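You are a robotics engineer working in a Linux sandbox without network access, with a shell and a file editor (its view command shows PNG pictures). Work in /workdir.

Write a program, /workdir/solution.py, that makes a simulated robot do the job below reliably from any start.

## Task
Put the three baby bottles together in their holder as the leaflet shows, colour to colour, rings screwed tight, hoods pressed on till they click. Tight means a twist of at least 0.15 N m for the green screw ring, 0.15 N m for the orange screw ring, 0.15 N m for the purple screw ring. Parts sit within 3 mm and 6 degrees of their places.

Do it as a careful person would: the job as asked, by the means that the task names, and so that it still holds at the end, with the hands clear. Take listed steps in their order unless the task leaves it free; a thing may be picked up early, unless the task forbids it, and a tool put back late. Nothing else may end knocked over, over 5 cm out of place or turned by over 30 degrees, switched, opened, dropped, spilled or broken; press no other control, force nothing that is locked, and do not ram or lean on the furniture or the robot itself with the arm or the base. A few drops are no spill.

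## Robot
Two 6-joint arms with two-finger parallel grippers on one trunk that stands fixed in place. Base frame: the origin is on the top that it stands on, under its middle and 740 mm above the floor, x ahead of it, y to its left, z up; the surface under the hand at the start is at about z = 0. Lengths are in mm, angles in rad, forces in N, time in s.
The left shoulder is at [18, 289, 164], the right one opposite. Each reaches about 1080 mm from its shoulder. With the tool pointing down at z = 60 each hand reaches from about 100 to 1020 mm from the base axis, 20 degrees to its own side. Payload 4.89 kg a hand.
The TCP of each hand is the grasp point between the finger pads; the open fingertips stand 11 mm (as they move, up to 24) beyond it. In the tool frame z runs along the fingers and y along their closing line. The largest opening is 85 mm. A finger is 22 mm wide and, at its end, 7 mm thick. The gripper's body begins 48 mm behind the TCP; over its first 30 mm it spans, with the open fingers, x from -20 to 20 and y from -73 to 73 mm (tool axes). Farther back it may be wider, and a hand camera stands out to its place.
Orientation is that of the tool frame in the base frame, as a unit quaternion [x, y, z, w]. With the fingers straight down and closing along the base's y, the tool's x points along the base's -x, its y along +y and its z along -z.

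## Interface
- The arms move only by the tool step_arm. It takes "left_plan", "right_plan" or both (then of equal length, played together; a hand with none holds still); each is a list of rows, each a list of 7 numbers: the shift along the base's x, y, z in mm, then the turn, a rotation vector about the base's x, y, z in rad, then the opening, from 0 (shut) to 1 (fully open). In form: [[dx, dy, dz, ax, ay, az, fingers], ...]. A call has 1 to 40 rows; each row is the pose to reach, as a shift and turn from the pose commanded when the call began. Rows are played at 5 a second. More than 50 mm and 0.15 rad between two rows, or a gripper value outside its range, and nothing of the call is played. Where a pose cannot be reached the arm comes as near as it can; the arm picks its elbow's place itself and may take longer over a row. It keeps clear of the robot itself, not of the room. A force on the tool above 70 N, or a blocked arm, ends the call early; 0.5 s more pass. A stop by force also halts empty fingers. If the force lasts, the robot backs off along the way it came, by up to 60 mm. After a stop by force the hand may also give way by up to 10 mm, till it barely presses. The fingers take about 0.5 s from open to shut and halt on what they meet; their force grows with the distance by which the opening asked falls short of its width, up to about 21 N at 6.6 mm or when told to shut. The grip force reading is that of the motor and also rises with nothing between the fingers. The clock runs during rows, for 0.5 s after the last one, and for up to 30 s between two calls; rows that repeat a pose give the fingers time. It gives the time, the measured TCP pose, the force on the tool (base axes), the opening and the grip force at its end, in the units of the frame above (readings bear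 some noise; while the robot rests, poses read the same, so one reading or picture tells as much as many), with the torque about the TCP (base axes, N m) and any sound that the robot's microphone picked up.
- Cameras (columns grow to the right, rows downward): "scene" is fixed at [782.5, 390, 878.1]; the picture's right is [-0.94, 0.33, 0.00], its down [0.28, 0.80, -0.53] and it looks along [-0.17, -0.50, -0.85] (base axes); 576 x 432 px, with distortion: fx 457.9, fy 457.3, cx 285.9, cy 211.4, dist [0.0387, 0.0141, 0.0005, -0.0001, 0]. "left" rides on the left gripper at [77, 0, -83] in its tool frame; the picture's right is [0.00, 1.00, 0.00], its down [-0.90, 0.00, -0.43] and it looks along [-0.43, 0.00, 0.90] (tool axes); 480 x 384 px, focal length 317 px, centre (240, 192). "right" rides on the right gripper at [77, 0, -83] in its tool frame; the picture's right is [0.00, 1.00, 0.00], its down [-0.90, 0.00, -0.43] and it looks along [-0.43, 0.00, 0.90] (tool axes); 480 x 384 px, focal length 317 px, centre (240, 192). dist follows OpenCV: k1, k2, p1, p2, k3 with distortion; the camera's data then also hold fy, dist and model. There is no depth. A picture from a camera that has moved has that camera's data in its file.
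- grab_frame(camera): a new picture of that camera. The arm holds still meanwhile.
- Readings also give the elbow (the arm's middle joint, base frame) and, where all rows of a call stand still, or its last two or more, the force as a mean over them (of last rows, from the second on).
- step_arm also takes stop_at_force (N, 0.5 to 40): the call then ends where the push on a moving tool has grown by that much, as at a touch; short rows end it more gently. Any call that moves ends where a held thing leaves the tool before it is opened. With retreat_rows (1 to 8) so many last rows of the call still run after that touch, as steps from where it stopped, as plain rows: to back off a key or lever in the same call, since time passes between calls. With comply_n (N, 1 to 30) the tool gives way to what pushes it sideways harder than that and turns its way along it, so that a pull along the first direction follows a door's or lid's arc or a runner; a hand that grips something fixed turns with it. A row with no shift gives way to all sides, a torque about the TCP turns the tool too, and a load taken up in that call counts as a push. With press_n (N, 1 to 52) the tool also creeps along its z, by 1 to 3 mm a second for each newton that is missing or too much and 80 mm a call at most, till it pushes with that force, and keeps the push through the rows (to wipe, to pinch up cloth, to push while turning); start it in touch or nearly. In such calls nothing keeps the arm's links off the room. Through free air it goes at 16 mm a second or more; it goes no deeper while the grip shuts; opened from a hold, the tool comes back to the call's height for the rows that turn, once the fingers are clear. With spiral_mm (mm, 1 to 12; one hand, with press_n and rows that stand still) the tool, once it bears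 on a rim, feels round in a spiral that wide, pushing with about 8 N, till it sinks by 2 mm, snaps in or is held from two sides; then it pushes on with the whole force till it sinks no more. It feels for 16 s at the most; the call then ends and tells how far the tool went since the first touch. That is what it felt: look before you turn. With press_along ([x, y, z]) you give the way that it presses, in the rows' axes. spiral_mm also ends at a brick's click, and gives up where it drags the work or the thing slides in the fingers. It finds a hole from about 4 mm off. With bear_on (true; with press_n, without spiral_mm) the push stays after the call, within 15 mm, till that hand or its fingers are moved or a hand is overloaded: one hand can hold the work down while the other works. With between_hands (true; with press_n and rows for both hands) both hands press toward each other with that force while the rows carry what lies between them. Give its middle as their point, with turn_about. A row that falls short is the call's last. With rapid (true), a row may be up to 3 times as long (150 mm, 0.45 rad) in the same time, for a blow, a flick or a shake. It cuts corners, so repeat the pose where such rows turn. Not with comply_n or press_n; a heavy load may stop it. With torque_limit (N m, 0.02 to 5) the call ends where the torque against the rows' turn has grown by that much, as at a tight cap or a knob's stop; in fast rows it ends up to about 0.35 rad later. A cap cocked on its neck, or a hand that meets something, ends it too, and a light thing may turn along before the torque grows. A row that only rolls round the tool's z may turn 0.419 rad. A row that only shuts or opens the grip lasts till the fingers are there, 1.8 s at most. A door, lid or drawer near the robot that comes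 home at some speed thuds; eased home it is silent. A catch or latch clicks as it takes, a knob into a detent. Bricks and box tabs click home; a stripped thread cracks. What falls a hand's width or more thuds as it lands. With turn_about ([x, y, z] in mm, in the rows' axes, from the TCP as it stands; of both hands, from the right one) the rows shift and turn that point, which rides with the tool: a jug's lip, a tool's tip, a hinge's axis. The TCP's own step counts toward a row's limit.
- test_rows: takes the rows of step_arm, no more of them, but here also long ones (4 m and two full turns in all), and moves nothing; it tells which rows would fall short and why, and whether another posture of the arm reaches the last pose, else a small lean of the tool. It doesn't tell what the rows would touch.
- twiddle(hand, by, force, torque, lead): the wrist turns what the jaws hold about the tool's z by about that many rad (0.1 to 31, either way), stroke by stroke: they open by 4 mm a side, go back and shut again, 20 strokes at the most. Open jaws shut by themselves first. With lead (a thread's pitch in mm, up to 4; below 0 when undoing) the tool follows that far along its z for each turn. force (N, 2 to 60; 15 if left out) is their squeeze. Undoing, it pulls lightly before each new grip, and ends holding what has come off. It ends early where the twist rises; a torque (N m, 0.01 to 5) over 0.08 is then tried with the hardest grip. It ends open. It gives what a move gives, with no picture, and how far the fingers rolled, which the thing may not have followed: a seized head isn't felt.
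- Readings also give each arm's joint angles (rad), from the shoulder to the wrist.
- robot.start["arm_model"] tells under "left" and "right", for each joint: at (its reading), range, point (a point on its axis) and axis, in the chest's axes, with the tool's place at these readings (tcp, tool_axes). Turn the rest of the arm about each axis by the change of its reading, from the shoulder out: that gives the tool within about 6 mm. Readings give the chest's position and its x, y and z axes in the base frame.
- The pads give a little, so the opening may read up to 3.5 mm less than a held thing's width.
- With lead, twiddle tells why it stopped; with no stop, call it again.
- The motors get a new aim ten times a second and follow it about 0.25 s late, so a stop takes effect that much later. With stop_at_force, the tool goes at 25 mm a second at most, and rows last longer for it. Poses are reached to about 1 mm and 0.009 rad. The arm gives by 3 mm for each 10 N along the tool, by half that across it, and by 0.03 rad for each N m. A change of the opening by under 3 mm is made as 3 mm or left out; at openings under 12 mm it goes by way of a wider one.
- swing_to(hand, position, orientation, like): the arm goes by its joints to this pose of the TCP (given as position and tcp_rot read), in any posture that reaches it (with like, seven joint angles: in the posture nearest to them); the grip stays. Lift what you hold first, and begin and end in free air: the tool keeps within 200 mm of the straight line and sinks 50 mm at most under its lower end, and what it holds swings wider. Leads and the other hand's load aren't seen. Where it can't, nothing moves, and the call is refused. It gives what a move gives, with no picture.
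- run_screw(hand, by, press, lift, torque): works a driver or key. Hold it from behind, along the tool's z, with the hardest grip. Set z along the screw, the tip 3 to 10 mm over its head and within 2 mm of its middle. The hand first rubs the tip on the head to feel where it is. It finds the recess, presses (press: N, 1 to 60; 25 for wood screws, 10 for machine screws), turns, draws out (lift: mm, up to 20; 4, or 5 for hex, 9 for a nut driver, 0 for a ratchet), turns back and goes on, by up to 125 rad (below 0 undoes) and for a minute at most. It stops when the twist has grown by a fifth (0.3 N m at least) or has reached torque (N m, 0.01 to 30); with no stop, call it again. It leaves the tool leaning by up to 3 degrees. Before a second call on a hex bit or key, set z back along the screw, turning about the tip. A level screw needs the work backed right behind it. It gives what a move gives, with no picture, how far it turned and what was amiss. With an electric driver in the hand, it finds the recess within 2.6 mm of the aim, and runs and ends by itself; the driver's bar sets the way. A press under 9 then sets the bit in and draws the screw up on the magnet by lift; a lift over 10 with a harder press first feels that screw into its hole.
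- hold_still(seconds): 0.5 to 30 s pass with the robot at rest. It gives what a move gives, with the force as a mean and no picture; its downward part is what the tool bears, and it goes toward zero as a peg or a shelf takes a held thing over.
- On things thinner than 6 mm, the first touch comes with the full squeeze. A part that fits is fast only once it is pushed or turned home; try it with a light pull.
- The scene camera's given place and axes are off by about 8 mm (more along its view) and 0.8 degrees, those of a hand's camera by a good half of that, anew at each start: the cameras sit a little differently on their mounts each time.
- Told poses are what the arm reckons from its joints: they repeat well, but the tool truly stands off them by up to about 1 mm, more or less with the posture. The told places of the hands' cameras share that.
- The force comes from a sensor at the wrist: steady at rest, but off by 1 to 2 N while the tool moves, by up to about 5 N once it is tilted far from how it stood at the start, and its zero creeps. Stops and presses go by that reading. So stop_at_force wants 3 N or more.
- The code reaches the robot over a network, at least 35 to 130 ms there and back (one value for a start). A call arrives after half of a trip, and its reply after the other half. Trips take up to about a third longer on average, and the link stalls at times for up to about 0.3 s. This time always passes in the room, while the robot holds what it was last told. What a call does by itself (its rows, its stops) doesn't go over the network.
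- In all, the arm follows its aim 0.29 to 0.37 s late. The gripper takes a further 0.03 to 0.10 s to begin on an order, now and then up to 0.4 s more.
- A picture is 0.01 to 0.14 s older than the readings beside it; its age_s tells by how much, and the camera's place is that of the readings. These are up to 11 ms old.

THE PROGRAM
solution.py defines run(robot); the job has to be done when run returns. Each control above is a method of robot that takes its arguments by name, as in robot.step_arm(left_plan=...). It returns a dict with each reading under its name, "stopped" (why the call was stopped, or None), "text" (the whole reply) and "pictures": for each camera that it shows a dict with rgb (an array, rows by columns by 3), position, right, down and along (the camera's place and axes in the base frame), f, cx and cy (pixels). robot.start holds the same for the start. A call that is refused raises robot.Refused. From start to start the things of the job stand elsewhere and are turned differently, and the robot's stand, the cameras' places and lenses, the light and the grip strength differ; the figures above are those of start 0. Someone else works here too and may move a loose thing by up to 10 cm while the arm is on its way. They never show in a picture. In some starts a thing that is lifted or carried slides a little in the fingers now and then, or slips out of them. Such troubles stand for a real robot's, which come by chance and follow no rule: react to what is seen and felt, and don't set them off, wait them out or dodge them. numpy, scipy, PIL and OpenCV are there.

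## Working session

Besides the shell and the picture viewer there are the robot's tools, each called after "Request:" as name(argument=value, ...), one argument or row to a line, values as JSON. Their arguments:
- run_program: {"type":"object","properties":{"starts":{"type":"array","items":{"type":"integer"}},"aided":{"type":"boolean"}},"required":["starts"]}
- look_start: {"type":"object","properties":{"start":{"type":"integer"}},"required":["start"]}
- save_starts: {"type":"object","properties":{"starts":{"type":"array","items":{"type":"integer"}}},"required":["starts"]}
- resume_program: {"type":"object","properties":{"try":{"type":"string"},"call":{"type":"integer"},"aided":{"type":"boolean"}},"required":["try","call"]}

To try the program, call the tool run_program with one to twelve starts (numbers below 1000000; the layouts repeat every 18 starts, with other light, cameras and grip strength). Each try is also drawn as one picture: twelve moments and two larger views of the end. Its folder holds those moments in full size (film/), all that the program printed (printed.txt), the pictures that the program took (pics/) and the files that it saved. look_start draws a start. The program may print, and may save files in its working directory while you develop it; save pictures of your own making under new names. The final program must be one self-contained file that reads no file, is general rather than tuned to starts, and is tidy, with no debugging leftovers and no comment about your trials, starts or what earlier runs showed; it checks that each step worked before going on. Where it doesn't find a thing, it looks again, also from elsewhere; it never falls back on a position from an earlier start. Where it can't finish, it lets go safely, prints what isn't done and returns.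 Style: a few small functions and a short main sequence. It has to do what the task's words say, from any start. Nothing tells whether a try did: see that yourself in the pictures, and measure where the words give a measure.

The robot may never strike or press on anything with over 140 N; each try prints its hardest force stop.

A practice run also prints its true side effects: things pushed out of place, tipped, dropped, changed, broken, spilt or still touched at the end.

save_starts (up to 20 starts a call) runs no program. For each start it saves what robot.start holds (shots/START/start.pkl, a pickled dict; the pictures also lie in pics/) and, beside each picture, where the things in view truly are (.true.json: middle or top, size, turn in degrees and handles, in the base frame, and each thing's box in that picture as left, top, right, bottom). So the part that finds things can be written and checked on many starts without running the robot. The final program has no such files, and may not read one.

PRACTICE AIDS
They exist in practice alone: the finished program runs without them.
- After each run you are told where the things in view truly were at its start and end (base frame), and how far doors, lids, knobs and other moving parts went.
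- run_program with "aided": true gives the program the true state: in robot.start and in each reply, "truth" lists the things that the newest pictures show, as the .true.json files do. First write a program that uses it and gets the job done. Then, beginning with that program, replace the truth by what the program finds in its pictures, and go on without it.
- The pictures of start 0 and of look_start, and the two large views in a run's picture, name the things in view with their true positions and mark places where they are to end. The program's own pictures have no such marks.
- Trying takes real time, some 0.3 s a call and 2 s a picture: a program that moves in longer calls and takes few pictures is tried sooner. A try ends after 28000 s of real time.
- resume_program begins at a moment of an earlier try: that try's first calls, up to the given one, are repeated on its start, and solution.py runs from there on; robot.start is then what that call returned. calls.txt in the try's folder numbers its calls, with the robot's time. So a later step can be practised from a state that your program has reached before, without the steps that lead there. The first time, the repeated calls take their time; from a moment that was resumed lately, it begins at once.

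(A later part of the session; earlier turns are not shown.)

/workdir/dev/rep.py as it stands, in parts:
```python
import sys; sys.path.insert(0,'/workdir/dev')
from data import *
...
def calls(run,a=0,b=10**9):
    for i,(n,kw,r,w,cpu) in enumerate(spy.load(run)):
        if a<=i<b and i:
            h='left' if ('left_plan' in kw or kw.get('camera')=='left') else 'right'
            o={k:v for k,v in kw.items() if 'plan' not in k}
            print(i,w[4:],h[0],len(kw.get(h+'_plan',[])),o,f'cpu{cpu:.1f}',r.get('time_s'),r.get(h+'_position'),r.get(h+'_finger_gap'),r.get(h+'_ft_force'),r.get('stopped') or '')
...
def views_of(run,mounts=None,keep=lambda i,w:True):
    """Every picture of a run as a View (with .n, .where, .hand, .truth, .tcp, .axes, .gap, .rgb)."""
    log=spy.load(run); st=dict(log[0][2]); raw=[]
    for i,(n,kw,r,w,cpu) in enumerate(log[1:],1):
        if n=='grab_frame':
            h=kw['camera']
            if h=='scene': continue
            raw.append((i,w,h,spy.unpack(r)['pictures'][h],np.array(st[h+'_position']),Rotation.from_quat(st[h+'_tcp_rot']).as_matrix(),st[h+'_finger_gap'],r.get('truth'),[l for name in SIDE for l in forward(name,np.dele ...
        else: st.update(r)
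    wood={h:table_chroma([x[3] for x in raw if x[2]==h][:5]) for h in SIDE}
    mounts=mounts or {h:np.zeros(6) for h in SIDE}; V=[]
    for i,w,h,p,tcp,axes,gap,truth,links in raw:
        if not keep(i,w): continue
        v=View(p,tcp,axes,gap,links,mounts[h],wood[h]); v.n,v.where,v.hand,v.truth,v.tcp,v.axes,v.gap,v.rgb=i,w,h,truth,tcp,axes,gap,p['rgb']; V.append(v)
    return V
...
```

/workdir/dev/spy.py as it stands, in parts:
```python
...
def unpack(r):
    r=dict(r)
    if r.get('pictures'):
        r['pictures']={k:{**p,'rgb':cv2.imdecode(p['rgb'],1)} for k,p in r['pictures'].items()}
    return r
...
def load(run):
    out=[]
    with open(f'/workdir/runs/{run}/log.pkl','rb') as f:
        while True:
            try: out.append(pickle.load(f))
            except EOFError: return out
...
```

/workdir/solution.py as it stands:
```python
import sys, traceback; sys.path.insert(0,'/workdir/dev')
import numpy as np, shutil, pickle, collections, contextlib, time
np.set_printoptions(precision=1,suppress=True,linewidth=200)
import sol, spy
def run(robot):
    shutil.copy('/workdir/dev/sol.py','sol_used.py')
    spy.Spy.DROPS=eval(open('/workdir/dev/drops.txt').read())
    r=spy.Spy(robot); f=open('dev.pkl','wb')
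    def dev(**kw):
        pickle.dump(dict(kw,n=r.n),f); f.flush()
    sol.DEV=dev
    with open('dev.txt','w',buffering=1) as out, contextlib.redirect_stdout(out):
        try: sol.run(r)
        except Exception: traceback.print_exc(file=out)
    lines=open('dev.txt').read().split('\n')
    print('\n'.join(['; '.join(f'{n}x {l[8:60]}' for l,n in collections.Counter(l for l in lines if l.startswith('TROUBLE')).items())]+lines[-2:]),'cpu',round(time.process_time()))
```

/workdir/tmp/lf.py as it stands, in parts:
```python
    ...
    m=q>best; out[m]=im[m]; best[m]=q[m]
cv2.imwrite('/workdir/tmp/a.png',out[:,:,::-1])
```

```bash
cd /workdir; grep -n "ring" runs/028_start38/dev.txt | grep -v "ring grip" | head -20; sed -n '/plan ring/,$p' runs/028_start38/dev.txt | grep -v "  load\|holder \[" | cut -c1-170 | head -120
```

```text
12:  found ring green [539.8 110.4  11. ] 0.0 0.87
14:  found ring orange [539.5 169.6  11. ] 0.0 0.81
17:  found ring purple [474.4 109.1  11. ] 0.0 0.84
84:plan ring purple right [475.2 108.6  11. ] [0. 0.]  11.0
91:  verify ring [-0.5 -0.5  1. ] 0.4 0.89 0.97
101:plan ring orange left [540.7 171.7  11. ] [0. 0.]  10.8
140:TROUBLE the ring does not go into its place
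144:plan ring orange left [539.1 168.1  11. ] [0. 0.]  10.8
153:  verify ring [-0.9  1.   1.4] 1.6 0.89 0.89
165:plan ring green left [539.5 108.3  11. ] [0. 0.]  10.6
170:  verify ring [-1.2 -1.   1.1] 0.6 0.87 0.95
plan ring purple right [475.2 108.6  11. ] [0. 0.]  11.0
  gripped 48.8 43.8
  [273] next_step/advance/fit/place/lower/slide/step: stopped in row 5 (right hand): the force on the tool changed by as much as was asked []
  lowered [0.6 0.3 7.8] [ 0.4  0.1 -0.1] 48.8
  pushed [0.6 0.2 0.2] [ 0.6 -0.9  3.7] 48.8
  verify ring [-0.5 -0.5  1. ] 0.4 0.89 0.97
  ring grip [0.4 0.3 0.9] 41.6 [ 0.3 -1.   2.4]
  stroke 15 155.8 [ 457.5 -104.3  152.1] 0.05 [ 1.1 -0.9 13.5]
  ring grip [ 0.5 -0.1  1. ] 41.6 [0.4 0.2 0. ]
  stroke 15 152.1 [ 457.1 -104.3  149.4] 0.13 [-1.5 -0.2 15.3]
  ring grip [ 0.6 -0.2  0.8] 41.9 [ 0.4 -0.3  1.9]
  [302] next_step/screw/stroke/roll/step: stopped in row 3 (right hand): the torque grew by the amount asked []
  stroke 50 148.8 [ 457.2 -104.7  148.9] 0.0 [ 0.4 -0.6  1.9]
plan ring orange left [540.7 171.7  11. ] [0. 0.]  10.8
  gripped 48.3 43.6
  [322] next_step/advance/fit/place/lower/slide/step: stopped in row 5 (left hand): the force on the tool changed by as much as was asked []
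  lowered [0.  0.3 8.9] [-0.3  0.5  1.6] 48.3
  pushed [0.1 0.2 8.8] [-1.6  1.9 11.3] 48.3
  [325] next_step/advance/fit/place/lower/slide/step: stopped in row 4 (left hand): the force on the tool changed by as much as was asked []
  lowered [0.3 0.1 9.2] [-0.2 -0.3  1.7] 48.3
  pushed [0.4 0.5 9. ] [ 0.  -0.6 12.4] 48.3
  [328] next_step/advance/fit/place/lower/slide/step: stopped in row 4 (left hand): the force on the tool changed by as much as was asked []
  lowered [-0.4  0.9  9.3] [ 0.  -0.3  1.3] 48.3
  pushed [-0.2 -0.8  9.1] [-1.3  1.9 10.9] 48.3
  [331] next_step/advance/fit/place/lower/slide/step: stopped in row 4 (left hand): the force on the tool changed by as much as was asked []
  lowered [-0.5 -0.3  9.3] [-0.4  0.2  1.7] 48.3
  pushed [ 1.3 -0.2  9.1] [-1.9  1.1 12.3] 48.3
  [334] next_step/advance/fit/place/lower/slide/step: stopped in row 4 (left hand): the force on the tool changed by as much as was asked []
  lowered [ 0.5 -0.1  9.3] [-0.2  0.1  1.4] 48.3
  pushed [-0.9 -0.1  9.2] [-0.2  0.2 12.5] 48.3
  [337] next_step/advance/fit/place/lower/slide/step: stopped in row 3 (left hand): the force on the tool changed by as much as was asked []
  lowered [-0.4  0.3  9.5] [-0.1  0.3  1.2] 48.3
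  pushed [1.2 1.7 9.3] [-1.4  0.3 13. ] 48.3
  [340] next_step/advance/fit/place/lower/slide/step: stopped in row 4 (left hand): the force on the tool changed by as much as was asked []
  lowered [1.  0.8 9.6] [0.8 0.6 1.8] 48.3
  pushed [-0.8 -1.2  9.1] [ 2.2  2.8 12.2] 48.3
  [343] next_step/advance/fit/place/lower/slide/step: stopped in row 4 (left hand): the force on the tool changed by as much as was asked []
  lowered [-0.6 -0.9  9.6] [1.2 0.7 3. ] 48.3
  pushed [-2.2  1.1  8.8] [ 4.2  0.5 11.8] 48.3
  [346] next_step/advance/fit/place/lower/slide/step: stopped in row 3 (left hand): the force on the tool changed by as much as was asked []
  lowered [-1.   0.7  8.7] [-0.2  0.9  2.1] 48.3
  pushed [ 0.7 -1.6  4.2] [1.2 2.6 5.4] 48.3
TROUBLE the ring does not go into its place
  [351] free_hands/set_down/lower/slide/step: stopped in row 7 (left hand): the force on the tool changed by as much as was asked []
  lowered [ 0.6 -0.2  0.8] [-0.2  0.1  0.9] 48.3
plan ring orange left [539.1 168.1  11. ] [0. 0.]  10.8
  gripped 48.3 43.2
  [373] next_step/advance/fit/place/lower/slide/step: stopped in row 5 (left hand): the force on the tool changed by as much as was asked []
  lowered [-0.1 -0.   9.2] [-0.5  0.3  1.1] 48.3
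  pushed [0.7 0.1 8. ] [ 0.3  2.8 12.3] 48.3
  lowered [ 0.  -0.2  0. ] [0.3 1.  0.8] 48.3
  verify ring [-0.9  1.   1.4] 1.6 0.89 0.89
  ring grip [0.5 0.4 0.3] 42.4 [0.9 1.6 0.8]
  stroke 15 155.1 [538.9 -94.  151.7] 0.0 [ 0.7  2.8 14.1]
  ring grip [0.2 0.5 0.4] 42.4 [-0.1  0.4  1.5]
  stroke 15 151.9 [538.9 -93.8 148.8] 0.08 [-1.   2.2 14.6]
  ring grip [0.8 0.3 0.5] 42.4 [-0.5  0.8  2.9]
  stroke 15 148.8 [539.1 -94.  148.8] 0.07 [ 0.3  3.4 15.5]
  ring grip [ 0.2 -0.5  0.6] 42.4 [-0.2  0.5  3.2]
  [411] next_step/screw/stroke/roll/step: stopped in row 3 (left hand): the torque grew by the amount asked []
  stroke 50 148.7 [539.5 -93.9 148.8] -0.04 [-1.1  0.8  2.5]
plan ring green left [539.5 108.3  11. ] [0. 0.]  10.6
  gripped 48.0 43.7
  lowered [-0.2  0.6 -0.1] [-0.7  0.6  3.2] 48.0
  verify ring [-1.2 -1.   1.1] 0.6 0.87 0.95
  ring grip [ 0.4 -0.4  0.6] 41.9 [0.1 0.3 0.7]
  stroke 15 155.4 [622.  -81.9 151.8] -0.01 [ 1.5  1.8 13.7]
  ring grip [-0.8  0.2  0.7] 42.4 [-0.3  0.5  3.1]
  stroke 15 152.2 [621.  -80.6 148.9] 0.07 [-0.1  0.9 14.5]
  ring grip [ 0.8 -0.2  0.3] 42.4 [-0.7  0.9  3.4]
  stroke 15 148.5 [621.9 -81.5 148.5] 0.04 [-0.3  2.4 15.5]
  ring grip [0.4 0.8 0.4] 42.4 [-0.3  0.9  3. ]
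  [466] next_step/screw/stroke/roll/step: stopped in row 3 (left hand): the torque grew by the amount asked []
  stroke 50 148.4 [621.7 -80.5 148.4] -0.06 [-1.4  1.5  4.3]
plan hood purple left [429.3 237.4  23. ] [0. 0.]  11.3
  gripped 45.1 15.2
  lowered [0.8 0.5 0.3] [-0.1  1.1  3.4] 48.0
  verify hood [-0.3 -0.2  2.4] 0.6 0.83 0.99
  [496] next_step/click/slide/step: stopped in row 10 (left hand): the force on the tool changed by as much as was asked []
  touch [ 0.  -0.   0.4]
  click 20 [ 0.3 -0.4 -0.6] [-1.6  1.5 19.5] False
  [498] next_step/click/press/step:  ['heard: snap']
  click 35 [ 0.5 -0.5 -1.2] [-4.   3.5 34.6] True
plan hood orange right [426.   40.9  23. ] [0. 0.]  11.0
  gripped 46.1 15.0
  lowered [-0.3  0.4  0.2] [0.5 0.6 2.6] 48.8
  verify hood [-1.1  0.6  1.7] 0.2 0.8 0.97
  [527] next_step/click/slide/step: stopped in row 10 (right hand): the force on the tool changed by as much as was asked []
  touch [1.  0.5 0.9]
  [528] next_step/click/press/step:  ['heard: snap']
  click 20 [ 1.2  0.3 -0.6] [-0.8 -1.1 19.7] True
plan hood green left [495.9 228.6  23. ] [0. 0.]  10.9
  gripped 45.6 15.2
  [546] next_step/advance/fit/place/lower/slide/step: stopped in row 7 (left hand): the force on the tool changed by as much as was asked []
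  lowered [0.2 0.4 2.9] [0.4 0.7 0.5] 48.3
  verify hood [-0.5  0.5  2.1] 0.3 0.83 1.0
  [557] next_step/click/slide/step: stopped in row 10 (left hand): the force on the tool changed by as much as was asked []
  touch [-0.1 -0.3  0.3]
  click 20 [ 0.5 -0.7 -0.5] [-1.2  0.6 19.8] False
  [559] next_step/click/press/step:  ['heard: snap']
  click 35 [ 0.1 -0.6 -1.2] [-3.7  1.8 35.6] True
All three bottles are put together.
```

```bash
cd /workdir; python3 - <<'EOF'
import sys; sys.path.insert(0,'/workdir/dev')
from rep import *
calls('028_start43',150,162)
log=spy.load('028_start43')
for i in range(154,159): print(i,log[i][2].get('text')[:900].replace('\n',' | '),'\n')
log=spy.load('028_start41')
for i,l in enumerate(log):
    s=l[2].get('stopped')
    if s and 'as much as was asked' not in s and 'torque grew' not in s: print(i,l[3],s); calls('028_start41',i-3,i+3)
EOF
grep -n "load" runs/028_start43/dev.txt | head -20
```

```text
150 next_step/advance/fit/pick/approach/go/follow/step l 1 {} cpu0.2 308.5 [656.0, 274.4, 90.4] 48.3 [1.5, -0.9, 1.1] 
151 next_step/advance/fit/pick/approach/look/picture l 0 {'camera': 'left'} cpu0.0 None None None None 
152 next_step/advance/fit/pick/slide/step l 1 {} cpu0.2 309.6 [656.0, 266.8, 77.2] 48.3 [1.8, -0.3, 0.8] 
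153 next_step/advance/fit/pick/slide/step l 11 {'stop_at_force': 8} cpu0.0 312.5 [661.7, 236.2, 32.1] 48.3 [0.9, -0.1, 1.2] 
154 next_step/advance/fit/pick/grip/step l 1 {} cpu0.0 314.2 [661.6, 236.2, 32.1] 36.0 [1.2, -0.1, 1.0] 
155 next_step/advance/fit/pick/slide/step l 5 {} cpu0.0 316.2 [661.1, 236.1, 97.2] 10.5 [1.0, -0.4, 0.0] stopped in row 5 (left hand): the held thing left the tool; the commanded pose is now the measured one
156 free_hands/set_down/go/follow/step l 1 {} cpu0.0 317.1 [661.1, 236.1, 97.1] 0.0 [1.1, -0.4, 0.3] 
157 free_hands/set_down/lower/slide/step l 11 {'stop_at_force': 6} cpu0.0 320.0 [661.3, 235.9, 44.0] 0.0 [1.4, -0.4, 1.3] 
158 free_hands/set_down/lower/slide/step l 7 {'stop_at_force': 5} cpu0.0 322.1 [661.3, 236.0, 30.9] 0.0 [1.4, -0.4, 1.7] 
159 free_hands/set_down/let_go/grip/step l 1 {} cpu0.0 323.2 [661.3, 236.0, 30.8] 11.9 [1.4, -0.5, 2.0] 
160 free_hands/set_down/let_go/slide/step l 5 {} cpu0.0 324.9 [661.2, 236.0, 96.0] 11.9 [1.7, -0.3, 0.7] 
161 free_hands/set_down/two_views/inspect/go/follow/step l 6 {} cpu0.0 326.8 [666.9, 199.2, 161.8] 11.9 [0.5, 0.6, -0.1] 
154 time_s: 314.2 | left_position: [661.6, 236.2, 32.1] | left_tcp_rot: [0.723, -0.626, 0.222, 0.191] | left_ft_force: [1.2, -0.1, 1.0] | left_mean force: [0.96, -0.18, 1.17] | left_moment: [0.06, 0.15, -0.05] | left_finger_gap: 36.0 | left_grasp_force: 20.7 | left_joint angles: [-0.147, 0.529, 0.0, 1.909, 2.438, 0.976, 1.569] | left_elbow: [272.7, 444.1, 530.9] | right_position: [236.4, -297.7, 516.2] | right_tcp_rot: [0.037, 0.999, 0.002, -0.002] | right_ft_force: [0.2, -0.1, 0.0] | right_mean force: [0.04, 0.02, -0.19] | right_moment: [0.07, 0.03, 0.0] | right_finger_gap: 65.1 | right_grasp_force: 0.1 | right_joint angles: [-0.072, -0.599, 0.0, 1.499, 0.897, 1.567, 0.0] |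 right_elbow: [-178.1, -396.0, 515.1] | left joints allow a turn about the tool's z of: [4.538, -1.396] | chest position: [0.1, -0.1, 164.0] | chest axes: [[1.0, 0.0, 0.0], [0.0, 1.0, 0.0], [0.0, 0.0, 1.0]] 

155 time_s: 316.2 | left_position: [661.1, 236.1, 97.2] | left_tcp_rot: [0.723, -0.626, 0.222, 0.191] | left_ft_force: [1.0, -0.4, 0.0] | left_moment: [0.05, 0.1, -0.06] | left_finger_gap: 10.5 | left_grasp_force: 4.1 | left_joint angles: [-0.147, 0.414, 0.0, 1.868, 2.283, 0.976, 1.569] | left_elbow: [230.0, 438.1, 553.3] | right_position: [236.4, -297.7, 516.2] | right_tcp_rot: [0.037, 0.999, 0.002, -0.002] | right_ft_force: [-0.1, -0.1, -0.2] | right_moment: [0.06, 0.0, 0.0] | right_finger_gap: 65.1 | right_grasp_force: 0.0 | right_joint angles: [-0.072, -0.599, 0.0, 1.499, 0.897, 1.567, 0.0] | right_elbow: [-178.1, -396.0, 515.1] | left joints allow a turn about the tool's z of: [4.538, -1.396] | chest position: [0.1, -0.1, 164.0] | chest axes: [[1.0, 0.0, 0.0], [0.0, 1.0, 0.0], [0.0, 0.0, 1.0]] | stopped in row 5 (left hand): the held thing left the tool; the commanded pose is now the measured one 

156 time_s: 317.1 | left_position: [661.1, 236.1, 97.1] | left_tcp_rot: [0.723, -0.626, 0.222, 0.191] | left_ft_force: [1.1, -0.4, 0.3] | left_moment: [0.09, 0.12, -0.06] | left_finger_gap: 0.0 | left_grasp_force: 17.1 | left_joint angles: [-0.147, 0.414, 0.0, 1.868, 2.283, 0.976, 1.569] | left_elbow: [230.0, 438.1, 553.3] | right_position: [236.4, -297.7, 516.2] | right_tcp_rot: [0.037, 0.999, 0.002, -0.002] | right_ft_force: [0.0, -0.1, -0.2] | right_moment: [0.06, -0.01, 0.0] | right_finger_gap: 65.1 | right_grasp_force: 0.0 | right_joint angles: [-0.072, -0.599, 0.0, 1.499, 0.897, 1.567, 0.0] | right_elbow: [-178.1, -396.0, 515.1] | left joints allow a turn about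 the tool's z of: [4.538, -1.396] | chest position: [0.1, -0.1, 164.0] | chest axes: [[1.0, 0.0, 0.0], [0.0, 1.0, 0.0], [0.0, 0.0, 1.0]] | heard: thud 

157 time_s: 320.0 | left_position: [661.3, 235.9, 44.0] | left_tcp_rot: [0.723, -0.626, 0.222, 0.191] | left_ft_force: [1.4, -0.4, 1.3] | left_moment: [0.15, 0.16, -0.06] | left_finger_gap: 0.0 | left_grasp_force: 17.6 | left_joint angles: [-0.147, 0.506, 0.0, 1.904, 2.41, 0.976, 1.569] | left_elbow: [264.9, 443.1, 536.1] | right_position: [236.4, -297.7, 516.2] | right_tcp_rot: [0.037, 0.999, 0.002, -0.002] | right_ft_force: [0.2, 0.1, 0.0] | right_moment: [0.04, 0.03, 0.0] | right_finger_gap: 65.1 | right_grasp_force: 0.0 | right_joint angles: [-0.072, -0.599, 0.0, 1.499, 0.897, 1.567, 0.0] | right_elbow: [-178.1, -396.0, 515.1] | left joints allow a turn about the tool's z of: [4.538, -1.396] | chest position: [0.1, -0.1, 164.0] | chest axes: [[1.0, 0.0, 0.0], [0.0, 1.0, 0.0], [0.0, 0.0, 1.0]] | heard: thud 

158 time_s: 322.1 | left_position: [661.3, 236.0, 30.9] | left_tcp_rot: [0.723, -0.626, 0.222, 0.191] | left_ft_force: [1.4, -0.4, 1.7] | left_moment: [0.2, 0.16, -0.06] | left_finger_gap: 0.0 | left_grasp_force: 16.4 | left_joint angles: [-0.147, 0.531, 0.0, 1.909, 2.442, 0.976, 1.569] | left_elbow: [274.0, 443.9, 531.0] | right_position: [236.4, -297.7, 516.2] | right_tcp_rot: [0.037, 0.999, 0.002, -0.002] | right_ft_force: [0.0, -0.1, -0.1] | right_moment: [0.07, 0.0, 0.0] | right_finger_gap: 65.1 | right_grasp_force: 0.0 | right_joint angles: [-0.072, -0.599, 0.0, 1.499, 0.897, 1.567, 0.0] | right_elbow: [-178.1, -396.0, 515.1] | left joints allow a turn about the tool's z of: [4.538, -1.396] | chest position: [0.1, -0.1, 164.0] | chest axes: [[1.0, 0.0, 0.0], [0.0, 1.0, 0.0], [0.0, 0.0, 1.0]] 

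348 run/next_step/screw/stroke/roll/step stopped in row 1 (right hand): the force on the tool passed its limit at 70 N (the readings are from after the stop); the commanded pose is now the measured one
345 next_step/screw/grip_ring/slide/step r 2 {'stop_at_force': 8} cpu0.0 715.8 [426.0, -123.9, 148.5] 53.9 [-0.9, 0.4, 0.1] 
346 next_step/screw/grip_ring/grip/step r 1 {} cpu0.0 717.5 [425.7, -124.2, 149.1] 42.5 [-0.8, 0.3, 0.9] 
347 next_step/screw/stroke/press/step r 6 {'press_n': 50, 'press_along': [0, 0, -1]} cpu0.0 719.5 [427.2, -123.8, 148.3] 42.5 [-5.1, -6.8, 45.5] 
348 next_step/screw/stroke/roll/step r 36 {'press_n': 50, 'torque_limit': 0.3} cpu0.0 720.1 [427.1, -124.1, 148.4] 42.5 [-0.7, -0.4, 4.0] stopped in row 1 (right hand): the force on the tool passed its limit at 70 N (the readings are from after the stop); the commanded pose is now the measured one
349 next_step/screw/grip/step r 1 {} cpu0.0 721.3 [427.2, -124.2, 148.5] 54.3 [-0.8, 0.5, 0.1] 
350 next_step/screw/slide/step r 1 {} cpu0.0 722.2 [424.9, -124.2, 160.5] 54.3 [-0.7, 0.5, -0.2] 
21:  load 53.9 20.7
22:  load 53.9 20.8
29:  load 53.5 20.4
30:  load 53.5 20.4
36:  load 53.2 20.6
37:  load 53.2 20.6
44:  load 36.0 20.5
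45:  load 36.0 21.2
52:  load 10.5 4.1
66:  load 36.0 20.3
67:  load 36.0 20.5
```

```bash
cd /workdir; for r in runs/0{15,16,17,18,19,20,21,22,23,26,28}_*; do f=$r/dev.txt; [ -f $f ] || f=$r/printed.txt; if grep -q "left the tool\|slipped" $f; then echo "== $r"; grep -v "^look\|holder \[" $f | grep -B3 -A5 "left the tool\|has slipped" | grep -v "FORCED\|verify\|lowered" | sed 's/next_step\///; s/advance\///; s/ \+/ /g' | cut -c1-130; fi; done 2>/dev/null | head -170
```

```text
== runs/019_start27
load vent 37.3 [ 0.13 -0.08 -0.92] -0.4 [0.79]
load vent 36.7 [-4.66 0.4 7.75] 3.7 [0.58]
 [164] place/go/follow/step: stopped in row 6 (left hand): the held thing left the tool; the commanded pose is now the measured on
Traceback (most recent call last):
 File "solution.py", line 11, in run
 try: sol.run(r)
 ~~~~~~~^^^
 File "/workdir/dev/sol.py", line 1066, in run
--
 ~~~~~~~~~~~^^^^^^^^^^^^^^^^^^^^^^^^^^^^^^^^^^^^^^^^^^^^^
 File "/workdir/dev/sol.py", line 708, in follow
 raise Trouble(self.readings["stopped"])
sol.Trouble: stopped in row 6 (left hand): the held thing left the tool; the commanded pose is now the measured one
== runs/021_start2
plan teat orange right [ 665.9 -325.8 22. ] [ 0. 15. 330. 22.] 10.7
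 gripped 23.0 5.5
 [251] fit/pick/slide/step: stopped in row 5 (right hand): the held thing left the tool []
 gap 22.1 0.0
TROUBLE the teat has left the fingers
plan ring green left [542.7 110.4 11. ] [ 0. 0. 315. 330.] 10.6
== runs/021_start3
plan teat purple left [410.4 96.4 22. ] [ 0. 0. 330. 322.] 11.2
 [208] fit/pick/grip/step: stopped in row 1 (left hand): the held thing left the tool []
 gripped 24.7 4.0
 load 24.0 5.4 [0.4]
 load 24.0 5.2 [0.4]
--
TROUBLE the fingers did not close on the hood
plan hood green right [604.9 -9.4 143.1] [ 6. -15. 82. 98.] 6.0
 gripped 45.1 16.4
 [511] fit/pick/slide/step: stopped in row 5 (right hand): the held thing left the tool []
 gap 43.2 0.1
TROUBLE the hood has left the fingers
 found hood green [558.3 180.8 24.7] 90.0 0.61
plan hood green left [558.3 180.8 24.7] [ 90. 60. 0. 285.] 8.0
== runs/021_start6
plan teat green left [ 676.8 -366. 22. ] [ 0. 30. 270. 315.] 8.4
 gripped 23.8 3.9
 load 23.8 3.7 [0.3]
 [260] fit/place/go/follow/step: stopped in row 9 (left hand): the held thing left the tool []
TROUBLE stopped in row 9 (left hand): the held thing left the tool; the commanded pose is now the measured one
plan ring green left [537.8 90.2 11. ] [ 0. 0. 338. 315.] 10.5
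 gripped 47.6 32.4
 load 47.6 32.7 [0.7]
 load 47.6 32.5 [0.5]
--
plan ring orange left [538.7 170.1 11. ] [ 0. 0. 345. 322.] 10.8
 gripped 47.6 33.0
 load 47.6 32.8 [0.7]
 [331] fit/place/go/follow/step: stopped in row 9 (left hand): the held thing left the tool ['heard: thud']
TROUBLE stopped in row 9 (left hand): the held thing left the tool; the commanded pose is now the measured one
 found ring orange [455.8 95.7 11. ] 0.0 0.8
plan ring purple left [434.7 47.4 11. ] [ 0. 0. 278. 322.] 10.9
 gripped 48.0 32.6
 load 48.0 32.5 [0.7]
== runs/021_start7
plan teat purple left [410.6 166.7 22. ] [ 0. 0. 22. 330.] 11.1
 gripped 23.0 5.5
 [209] fit/pick/slide/step: stopped in row 4 (left hand): the held thing left the tool []
 gap 21.4 0.0
TROUBLE the teat has left the fingers
== runs/022_start11
plan vent orange left [663. 109. 11.8] [ 79. 45. 0. 322.] 8.6
 gripped 36.1 30.3
 load 36.1 30.9
 [159] fit/place/go/follow/step: stopped in row 4 (left hand): the held thing left the tool []
TROUBLE stopped in row 4 (left hand): the held thing left the tool; the commanded pose is now the measured one
 found vent None [612.7 116.2 11.8] 79.0 0.81
plan vent orange left [580.3 254.9 11.8] [ 79. -60. 180. 7.] 8.4
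 gripped 36.1 31.0
 [183] fit/pick/slide/step: stopped in row 5 (left hand): the held thing left the tool []
 load 0.0 23.9
TROUBLE the vent has left the fingers
 found vent None [635.4 213.6 11.8] 79.0 0.79
== runs/022_start9
plan vent green left [182.4 282. 11.8] [ 79. 60. 345. 330.] 7.0
 gripped 37.1 29.8
 [133] fit/pick/slide/step: stopped in row 5 (left hand): the held thing left the tool []
 load 0.0 22.0
TROUBLE the vent has left the fingers
--
plan teat purple left [ 663.9 -108.7 22. ] [ 0. 0. 330. 315.] 10.5
 gripped 23.0 6.0
 [278] fit/pick/slide/step: stopped in row 5 (left hand): the held thing left the tool []
 load 21.4 0.1
TROUBLE the teat has left the fingers
 found teat None [661.3 -64. 11.5] 110.0 0.58
plan teat purple left [661.3 -64. 11.5] [110. 75. 0. 322.] 6.3
== runs/023_start12
 gripped 53.6 36.0
 load 0.0 27.9
TROUBLE the bottle has slipped
 found bottle orange [ 583.3 -169.2 27. ] 90.0 0.79
plan bottle orange left [ 583.3 -169.2 27. ] [90. 0.] pinch 85 [600. 0. 27.] 4.3
 gripped 54.3 35.7
 load 54.3 36.2
--
 gripped 23.6 3.7
 load 22.4 0.1
TROUBLE the teat has slipped
 found teat None [ 617. -134.7 22. ] 0.0 0.6
plan teat orange left [ 617. -134.7 22. ] [0. 0.] 10.8
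 gripped 23.2 3.8
--
 gripped 47.9 35.9
 load 0.0 29.0
TROUBLE the ring has slipped
 found ring purple [186.8 131.7 11. ] 0.0 0.81
plan ring purple left [186.8 131.7 11. ] [0. 0.] 11.5
 gripped 47.9 35.5
REFUSED step_arm row 6 steps farther than a row can; nothing moved run/fit/pick/slide/step
--
 gripped 46.4 11.6
 load 42.9 0.1
TROUBLE the hood has slipped
 found hood orange [142.8 169.4 23. ] 0.0 0.84
plan hood orange left [142.8 169.4 23. ] [0. 0.] 12.0
 gripped 46.4 10.1
REFUSED step_arm row 6 steps farther than a row can; nothing moved run/fit/pick/slide/step
== runs/023_start13
 gripped 24.0 4.4
 load 21.5 0.1
TROUBLE the teat has slipped
 found teat None [443.6 134.8 11.5] 110.0 0.6
plan teat green right [ 583.4 -384.4 22. ] [ 0. 30.] 10.1
--
 gripped 23.2 7.1
 load 22.5 0.0
TROUBLE the teat has slipped
 found teat None [253.2 234.1 22. ] 0.0 0.65
plan teat purple left [253.2 234.1 22. ] [0. 0.] 11.3
 gripped 23.5 6.0
 load 23.5 5.5
--
 gripped 48.5 24.5
 load 0.0 20.6
TROUBLE the ring has slipped
 found ring green [545.3 75.5 11. ] 0.0 0.85
plan ring green right [545.3 75.5 11. ] [0. 0.] 10.8
 gripped 47.5 24.4
 load 0.0 19.9
TROUBLE the ring has slipped
 found ring green [544.5 77.8 11. ] 0.0 0.85
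plan ring green right [544.5 77.8 11. ] [0. 0.] 10.8
 gripped 48.0 24.8
 load 48.0 24.9
--
 gripped 48.5 24.8
 load 0.0 19.6
TROUBLE the ring has slipped
 found ring purple [425.6 45.2 11. ] 0.0 0.84
plan ring purple right [425.6 45.2 11. ] [0. 0.] 10.8
 gripped 47.5 25.1
 load 47.5 25.0
--
 gripped 46.0 8.8
 load 43.5 0.0
TROUBLE the hood has slipped
 found hood green [499.4 228.8 23. ] 0.0 0.83
plan hood green left [499.4 228.8 23. ] [0. 0.] 11.1
 gripped 45.5 9.2
 load 45.2 8.9
--
 gripped 46.0 10.6
 load 43.5 0.2
TROUBLE the hood has slipped
 found hood orange [444.3 33.7 24.7] 90.0 0.69
plan hood purple left [435.7 229.5 23. ] [0. 0.] 10.9
 gripped 45.5 9.2
```

```bash
cd /workdir; ls runs/028_start43/film; cat > tmp/v43.py <<'EOF'
import sys; sys.path.insert(0,'/workdir/dev')
from rep import *
log=spy.load('028_start43')
ims=[]
for i,l in enumerate(log):
    if l[0]=='grab_frame' and 145<i<175:
        p=list(spy.unpack(l[2])['pictures'].values())[0]['rgb'].copy()
        cv2.putText(p,str(i),(5,20),0,.7,(255,0,0),2); ims.append(p)
print(len(ims))
ims=ims[:6]
while len(ims)<6: ims.append(ims[0]*0)
cv2.imwrite('/workdir/tmp/a.png',np.vstack([np.hstack(ims[:3]),np.hstack(ims[3:])])[...,::-1])
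EOF
python3 tmp/v43.py
```

```text
00_0s.png
01_36s.png
02_93s.png
03_168s.png
04_242s.png
05_342s.png
06_532s.png
07_733s.png
08_905s.png
09_1064s.png
10_1314s.png
11_1505s.png
8
```

View /workdir/tmp/a.png

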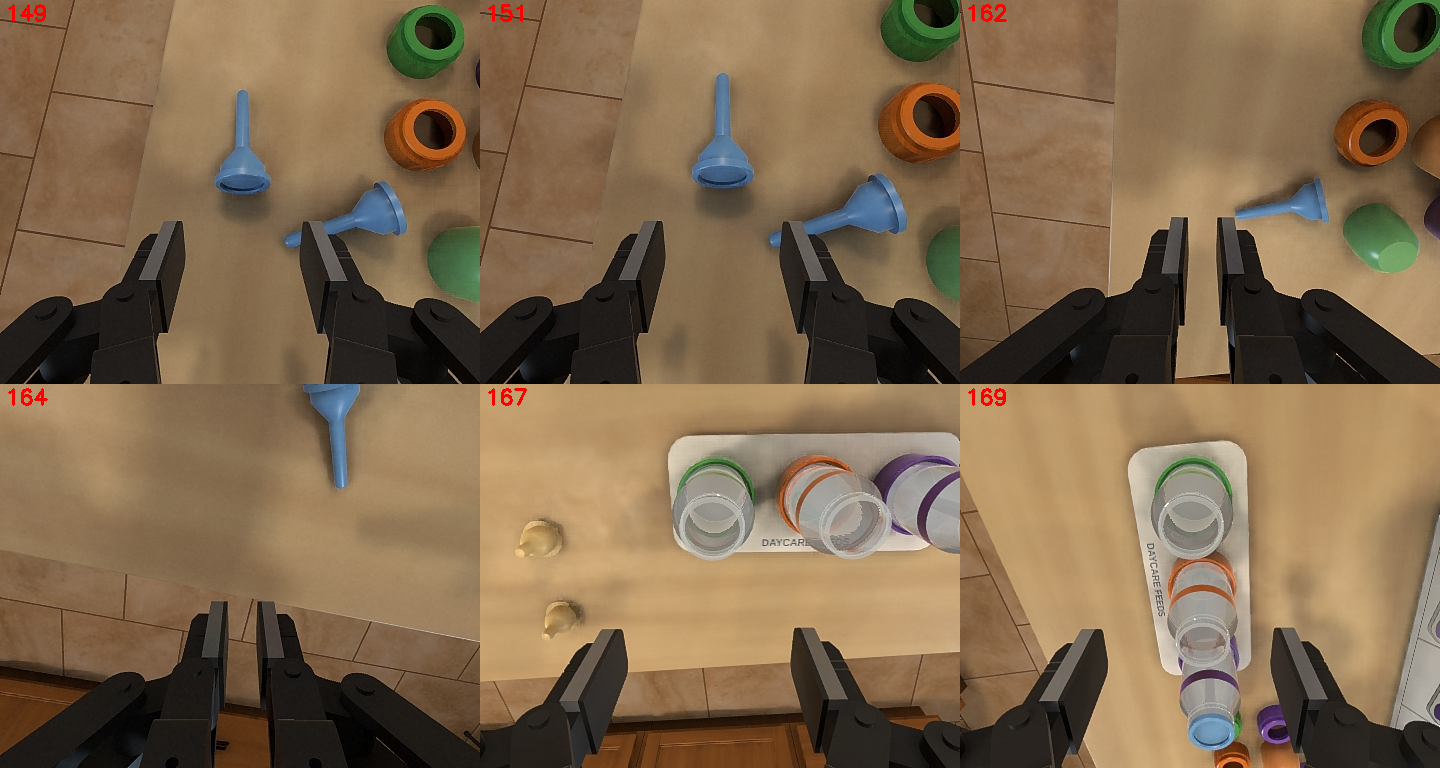

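```bash
cd /workdir; ls runs | head -40; grep -il "undo\|unscrew" runs/*/solution.py | head; for r in runs/0{08,09,10,11,12,13,14}_*; do echo "== $r"; head -c 1100 $r/printed.txt; done 2>/dev/null | head -150
```

```text
002_start1
003_start1
004_start1
005_start1
006_start1
007_start1
008_start1
009_start1
010_start1
011_start1
012_start1
013_start1
014_start18
014_start19
014_start20
014_start21
014_start22
014_start23
014_start24
014_start25
014_start26
015_start27
015_start30
015_start34
016_start1
017_start1
018_start1
018_start18
018_start20
018_start27
019_start1
019_start18
019_start20
019_start21
019_start23
019_start27
020_start1
020_start18
020_start21
020_start27
runs/012_start1/solution.py
runs/027_start36/solution.py
runs/027_start37/solution.py
== runs/008_start1
Traceback (most recent call last):
  File "solution.py", line 11, in run
    back()
    ~~~~^^
  File "solution.py", line 10, in back
    b.grip(h,62); p=b.pose(h)[0]; b.joint(h,p,frame(2.6)); b.grip(h,0)
                                  ~~~~~~~^^^^^^^^^^^^^^^^
  File "/workdir/dev/lib.py", line 33, in joint
    assert q1 is not None and np.all(q1>LO) and np.all(q1<HI),(h,p,q1)
           ^^^^^^^^^^^^^^^^^^^^^^^^^^^^^^^^^^^^^^^^^^^^^^^^^^
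AssertionError: ('left', array([530.6, -33.9, 137. ]), array([ 0.561,  0.452,  1.56 ,  2.012,  1.571, -3.122]))
== runs/009_start1
turn6 [531.1, -33.3, 134.6] F [0.2, 0.9, 6.6] M [-0.01, 0.2, 0.02] [(67.0, 172.0), (125.0, -42.0), (19.0, -110.0)] None []
turn6 [530.9, -33.4, 134.4] F [0.2, 0.0, 5.0] M [0.05, 0.13, 0.02] [(67.0, 171.0), (125.0, -64.0), (19.0, -110.0)] None []
turn6 [530.7, -33.3, 134.2] F [0.5, 0.1, 4.6] M [0.02, 0.15, 0.01] [(67.0, 171.0), (124.0, -87.0), (19.0, -110.0)] None []
turn6 [530.9, -33.5, 133.9] F [0.4, 0.4, 7.0] M [0.02, 0.22, 0.02] [(67.0, 170.0), (124.0, -109.0), (19.0, -110.0)] None []
turn6 [530.9, -33.6, 133.7] F [0.3, -0.7, 5.5] M [0.14, 0.17, 0.01] [(67.0, 170.0), (124.0, -131.0), (19.0, -110.0)] None []
turn6 [530.7, -33.4, 133.5] F [0.4, -0.6, 5.0] M [-0.04, 0.05, 0.02] [(67.0, 170.0), (124.0, -153.0), (19.0, -110.0)] None []
turn6 [530.7, -33.4, 133.2] F [0.7, 0.0, 5.2] M [-0.13, 0.1, 0.01] [(67.0, 169.0), (123.0, -176.0), (19.0, -110.0)] None []
turn6 [530.8, -33.2, 132.9] F [0.6, 0.0, 4.0] M [-0.11, 0.1, 0.0] [(67.0, 169.0), (123.0, 162.0), (19.0, -110.0)] None []
turn6 [530.8, -33.2, 132.6] F [0.5, -0.6, 4.1] M [-0.01, 0.08, 0.03] [(67.0, 169.0), (123.0, 139.0), (19.0, -1== runs/010_start1
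[ 351.784 -104.216  492.406] [ 0.856  0.319  0.812  1.128  1.614 -1.5  ]
[]
[260.    175.834 304.881] [-0.122 -0.794  2.23   1.355  0.99  -1.717]
[]
[309.368  92.811 324.569] [ 0.362 -0.05   1.663  1.112  1.218 -2.579]
[]
[ 351.784 -287.784  492.406] [ 0.02  -0.395  1.504  1.139  1.602 -2.337]
[]
[ 207.809 -551.915  320.693] [-1.557 -0.592  1.996  0.953  1.521 -3.04 ]
[]
== runs/011_start1
grip [530.3, -33.3, 149.3] F [-0.1, 0.5, 3.2] M [-0.13, 0.07, -0.01] 42.5 [([531.0, -33.0, 67.0], 167.0), ([531.0, -33.0, 122.0], 50.0), ([499.0, -111.0, 19.0], -110.0)] 243.0 None []
turn6 [531.3, -33.7, 149.0] F [0.7, -0.5, 4.6] M [-0.01, 0.11, 0.02] 42.5 [([532.0, -33.0, 67.0], 162.0), ([532.0, -33.0, 122.0], 28.0), ([499.0, -111.0, 19.0], -110.0)] 226.0 None []
turn6 [530.6, -33.6, 148.9] F [0.5, 0.5, 4.9] M [-0.04, 0.15, 0.03] 42.5 [([531.0, -33.0, 67.0], 151.0), ([531.0, -33.0, 122.0], 5.0), ([499.0, -111.0, 19.0], -110.0)] 214.0 None []
turn6 [530.5, -33.1, 148.9] F [-0.4, 0.1, 5.6] M [0.03, 0.13, 0.03] 42.5 [([531.0, -32.0, 67.0], 132.0), ([531.0, -32.0, 122.0], -18.0), ([499.0, -111.0, 19.0], -110.0)] 210.0 None []
turn15 [531.2, -33.1, 148.9] F [0.5, -0.7, 12.7] M [0.01, 0.18, 0.05] 42.5 [([531.0, -33.0, 67.0], 120.0), ([531.0, -33.0, 121.0], -41.0), ([499.0, -111.0, 19.0], -110.0)] 199.0 None []
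turn15 [530.0, -33.7, 148.9] F [-0.4, -0.4, 14.9] M [0.12, 0.23, 0.07] 42.5 [([531.0, -33.0, 67.0], 98.0), ([530.0, -33.0, 121.0], -63.0), ([499.0, -111.0, 19.0], -110.0)] 199.0 No== runs/012_start1
grip [531.5, -33.4, 150.0] F [1.0, 0.0, 1.0] M [0.0, 0.14, 0.0] 41.5 [([531.0, -33.0, 67.0], -54.0, 0), ([531.0, -32.0, 122.0], 140.0, 0), ([495.0, 230.0, 23.0], 90.0, 0)] 194.0 None []
pressed [532.3, -34.0, 148.6] F [-5.3, 6.0, 44.2] M [0.29, 0.34, 0.05] 41.5 [([532.0, -33.0, 67.0], -54.0, 0), ([532.0, -33.0, 121.0], 139.0, 0), ([495.0, 230.0, 23.0], 90.0, 0)] 193.0 None []
undo [532.0, -33.7, 148.4] F [-0.7, 1.4, 45.6] M [0.2, 0.15, -0.23] 41.5 [([532.0, -33.0, 67.0], -53.0, 0), ([532.0, -33.0, 121.0], 140.0, 0), ([495.0, 230.0, 23.0], 90.0, 0)] 193.0 None []
undo [531.9, -33.6, 148.4] F [1.3, 3.2, 45.3] M [0.3, 0.17, -0.23] 41.5 [([532.0, -33.0, 67.0], -51.0, 0), ([532.0, -33.0, 121.0], 143.0, 0), ([495.0, 230.0, 23.0], 90.0, 0)] 194.0 None []
undo [531.5, -33.4, 148.3] F [4.1, 2.7, 44.7] M [0.37, 0.04, -0.18] 41.5 [([531.0, -33.0, 67.0], -49.0, 0), ([531.0, -33.0, 121.0], 145.0, 0), ([495.0, 230.0, 23.0], 90.0, 0)] 194.0 None []
undo [531.1, -33.0, 148.3] F [5.8, 1.8, 45.4] M [0.32, 0.08, -0.24] 41.5 [([531.0, -32.0, 67.0], -47.0, 0), ([531.0, -32.0, 121.0], 147.0, 0), ([495.0, == runs/013_start1
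hood grip [494.9, 230.5, 30.1] F [0.3, 0.4, 0.5] 46.0 11.8 [([531.0, -33.0, 122.0], 0), ([495.0, 231.0, 23.0], 0)] 194.0 []
lift [494.9, 230.0, 260.5] F [1.1, -0.3, -0.2] 46.0 12.3 [([531.0, -33.0, 122.0], 0), ([495.0, 230.0, 253.0], 0)] 194.0 []
touch [531.4, -33.3, 157.9] F [0.7, -0.1, 1.5] 48.8 24.4 [([531.0, -33.0, 122.0], 0), ([531.0, -33.0, 151.0], 0)] 194.0 ['stopped in row 7 (left hand): the force on the tool changed by as much as was asked; the c']
open [531.4, -33.3, 157.9] F [1.1, -0.1, 0.4] 63.5 0.0 [([531.0, -33.0, 122.0], 0), ([531.0, -33.0, 151.0], 0)] 194.0 []
touch top [531.1, -33.8, 198.0] F [0.9, 0.4, 2.3] 0.0 33.1 [([531.0, -33.0, 122.0], 0), ([531.0, -33.0, 151.0], 0)] 194.0 ['stopped in row 10 (left hand): the force on the tool changed by as much as was asked; the ']
press10 [530.8, -33.7, 197.1] F [0.9, 0.2, 10.2] 0.0 32.7 [([531.0, -33.0, 121.0], 0), ([531.0, -33.0, 151.0], 0)] 194.0 []
press15 [530.8, -33.5, 196.9] F [0.8, 0.2, 14.4] 0.0 33.3 [([531.0, -33.0, 121.0], 0), ([531.0, -33.0, 151.0], 0)] 194.0 []
press20 [531.1, -33.5, 196.7] F [-0.2, 0.5, 20.8] 0.== runs/014_start18
== runs/014_start19
== runs/014_start20
== runs/014_start21
== runs/014_start22
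== runs/014_start23
== runs/014_start24
== runs/014_start25
== runs/014_start26
```

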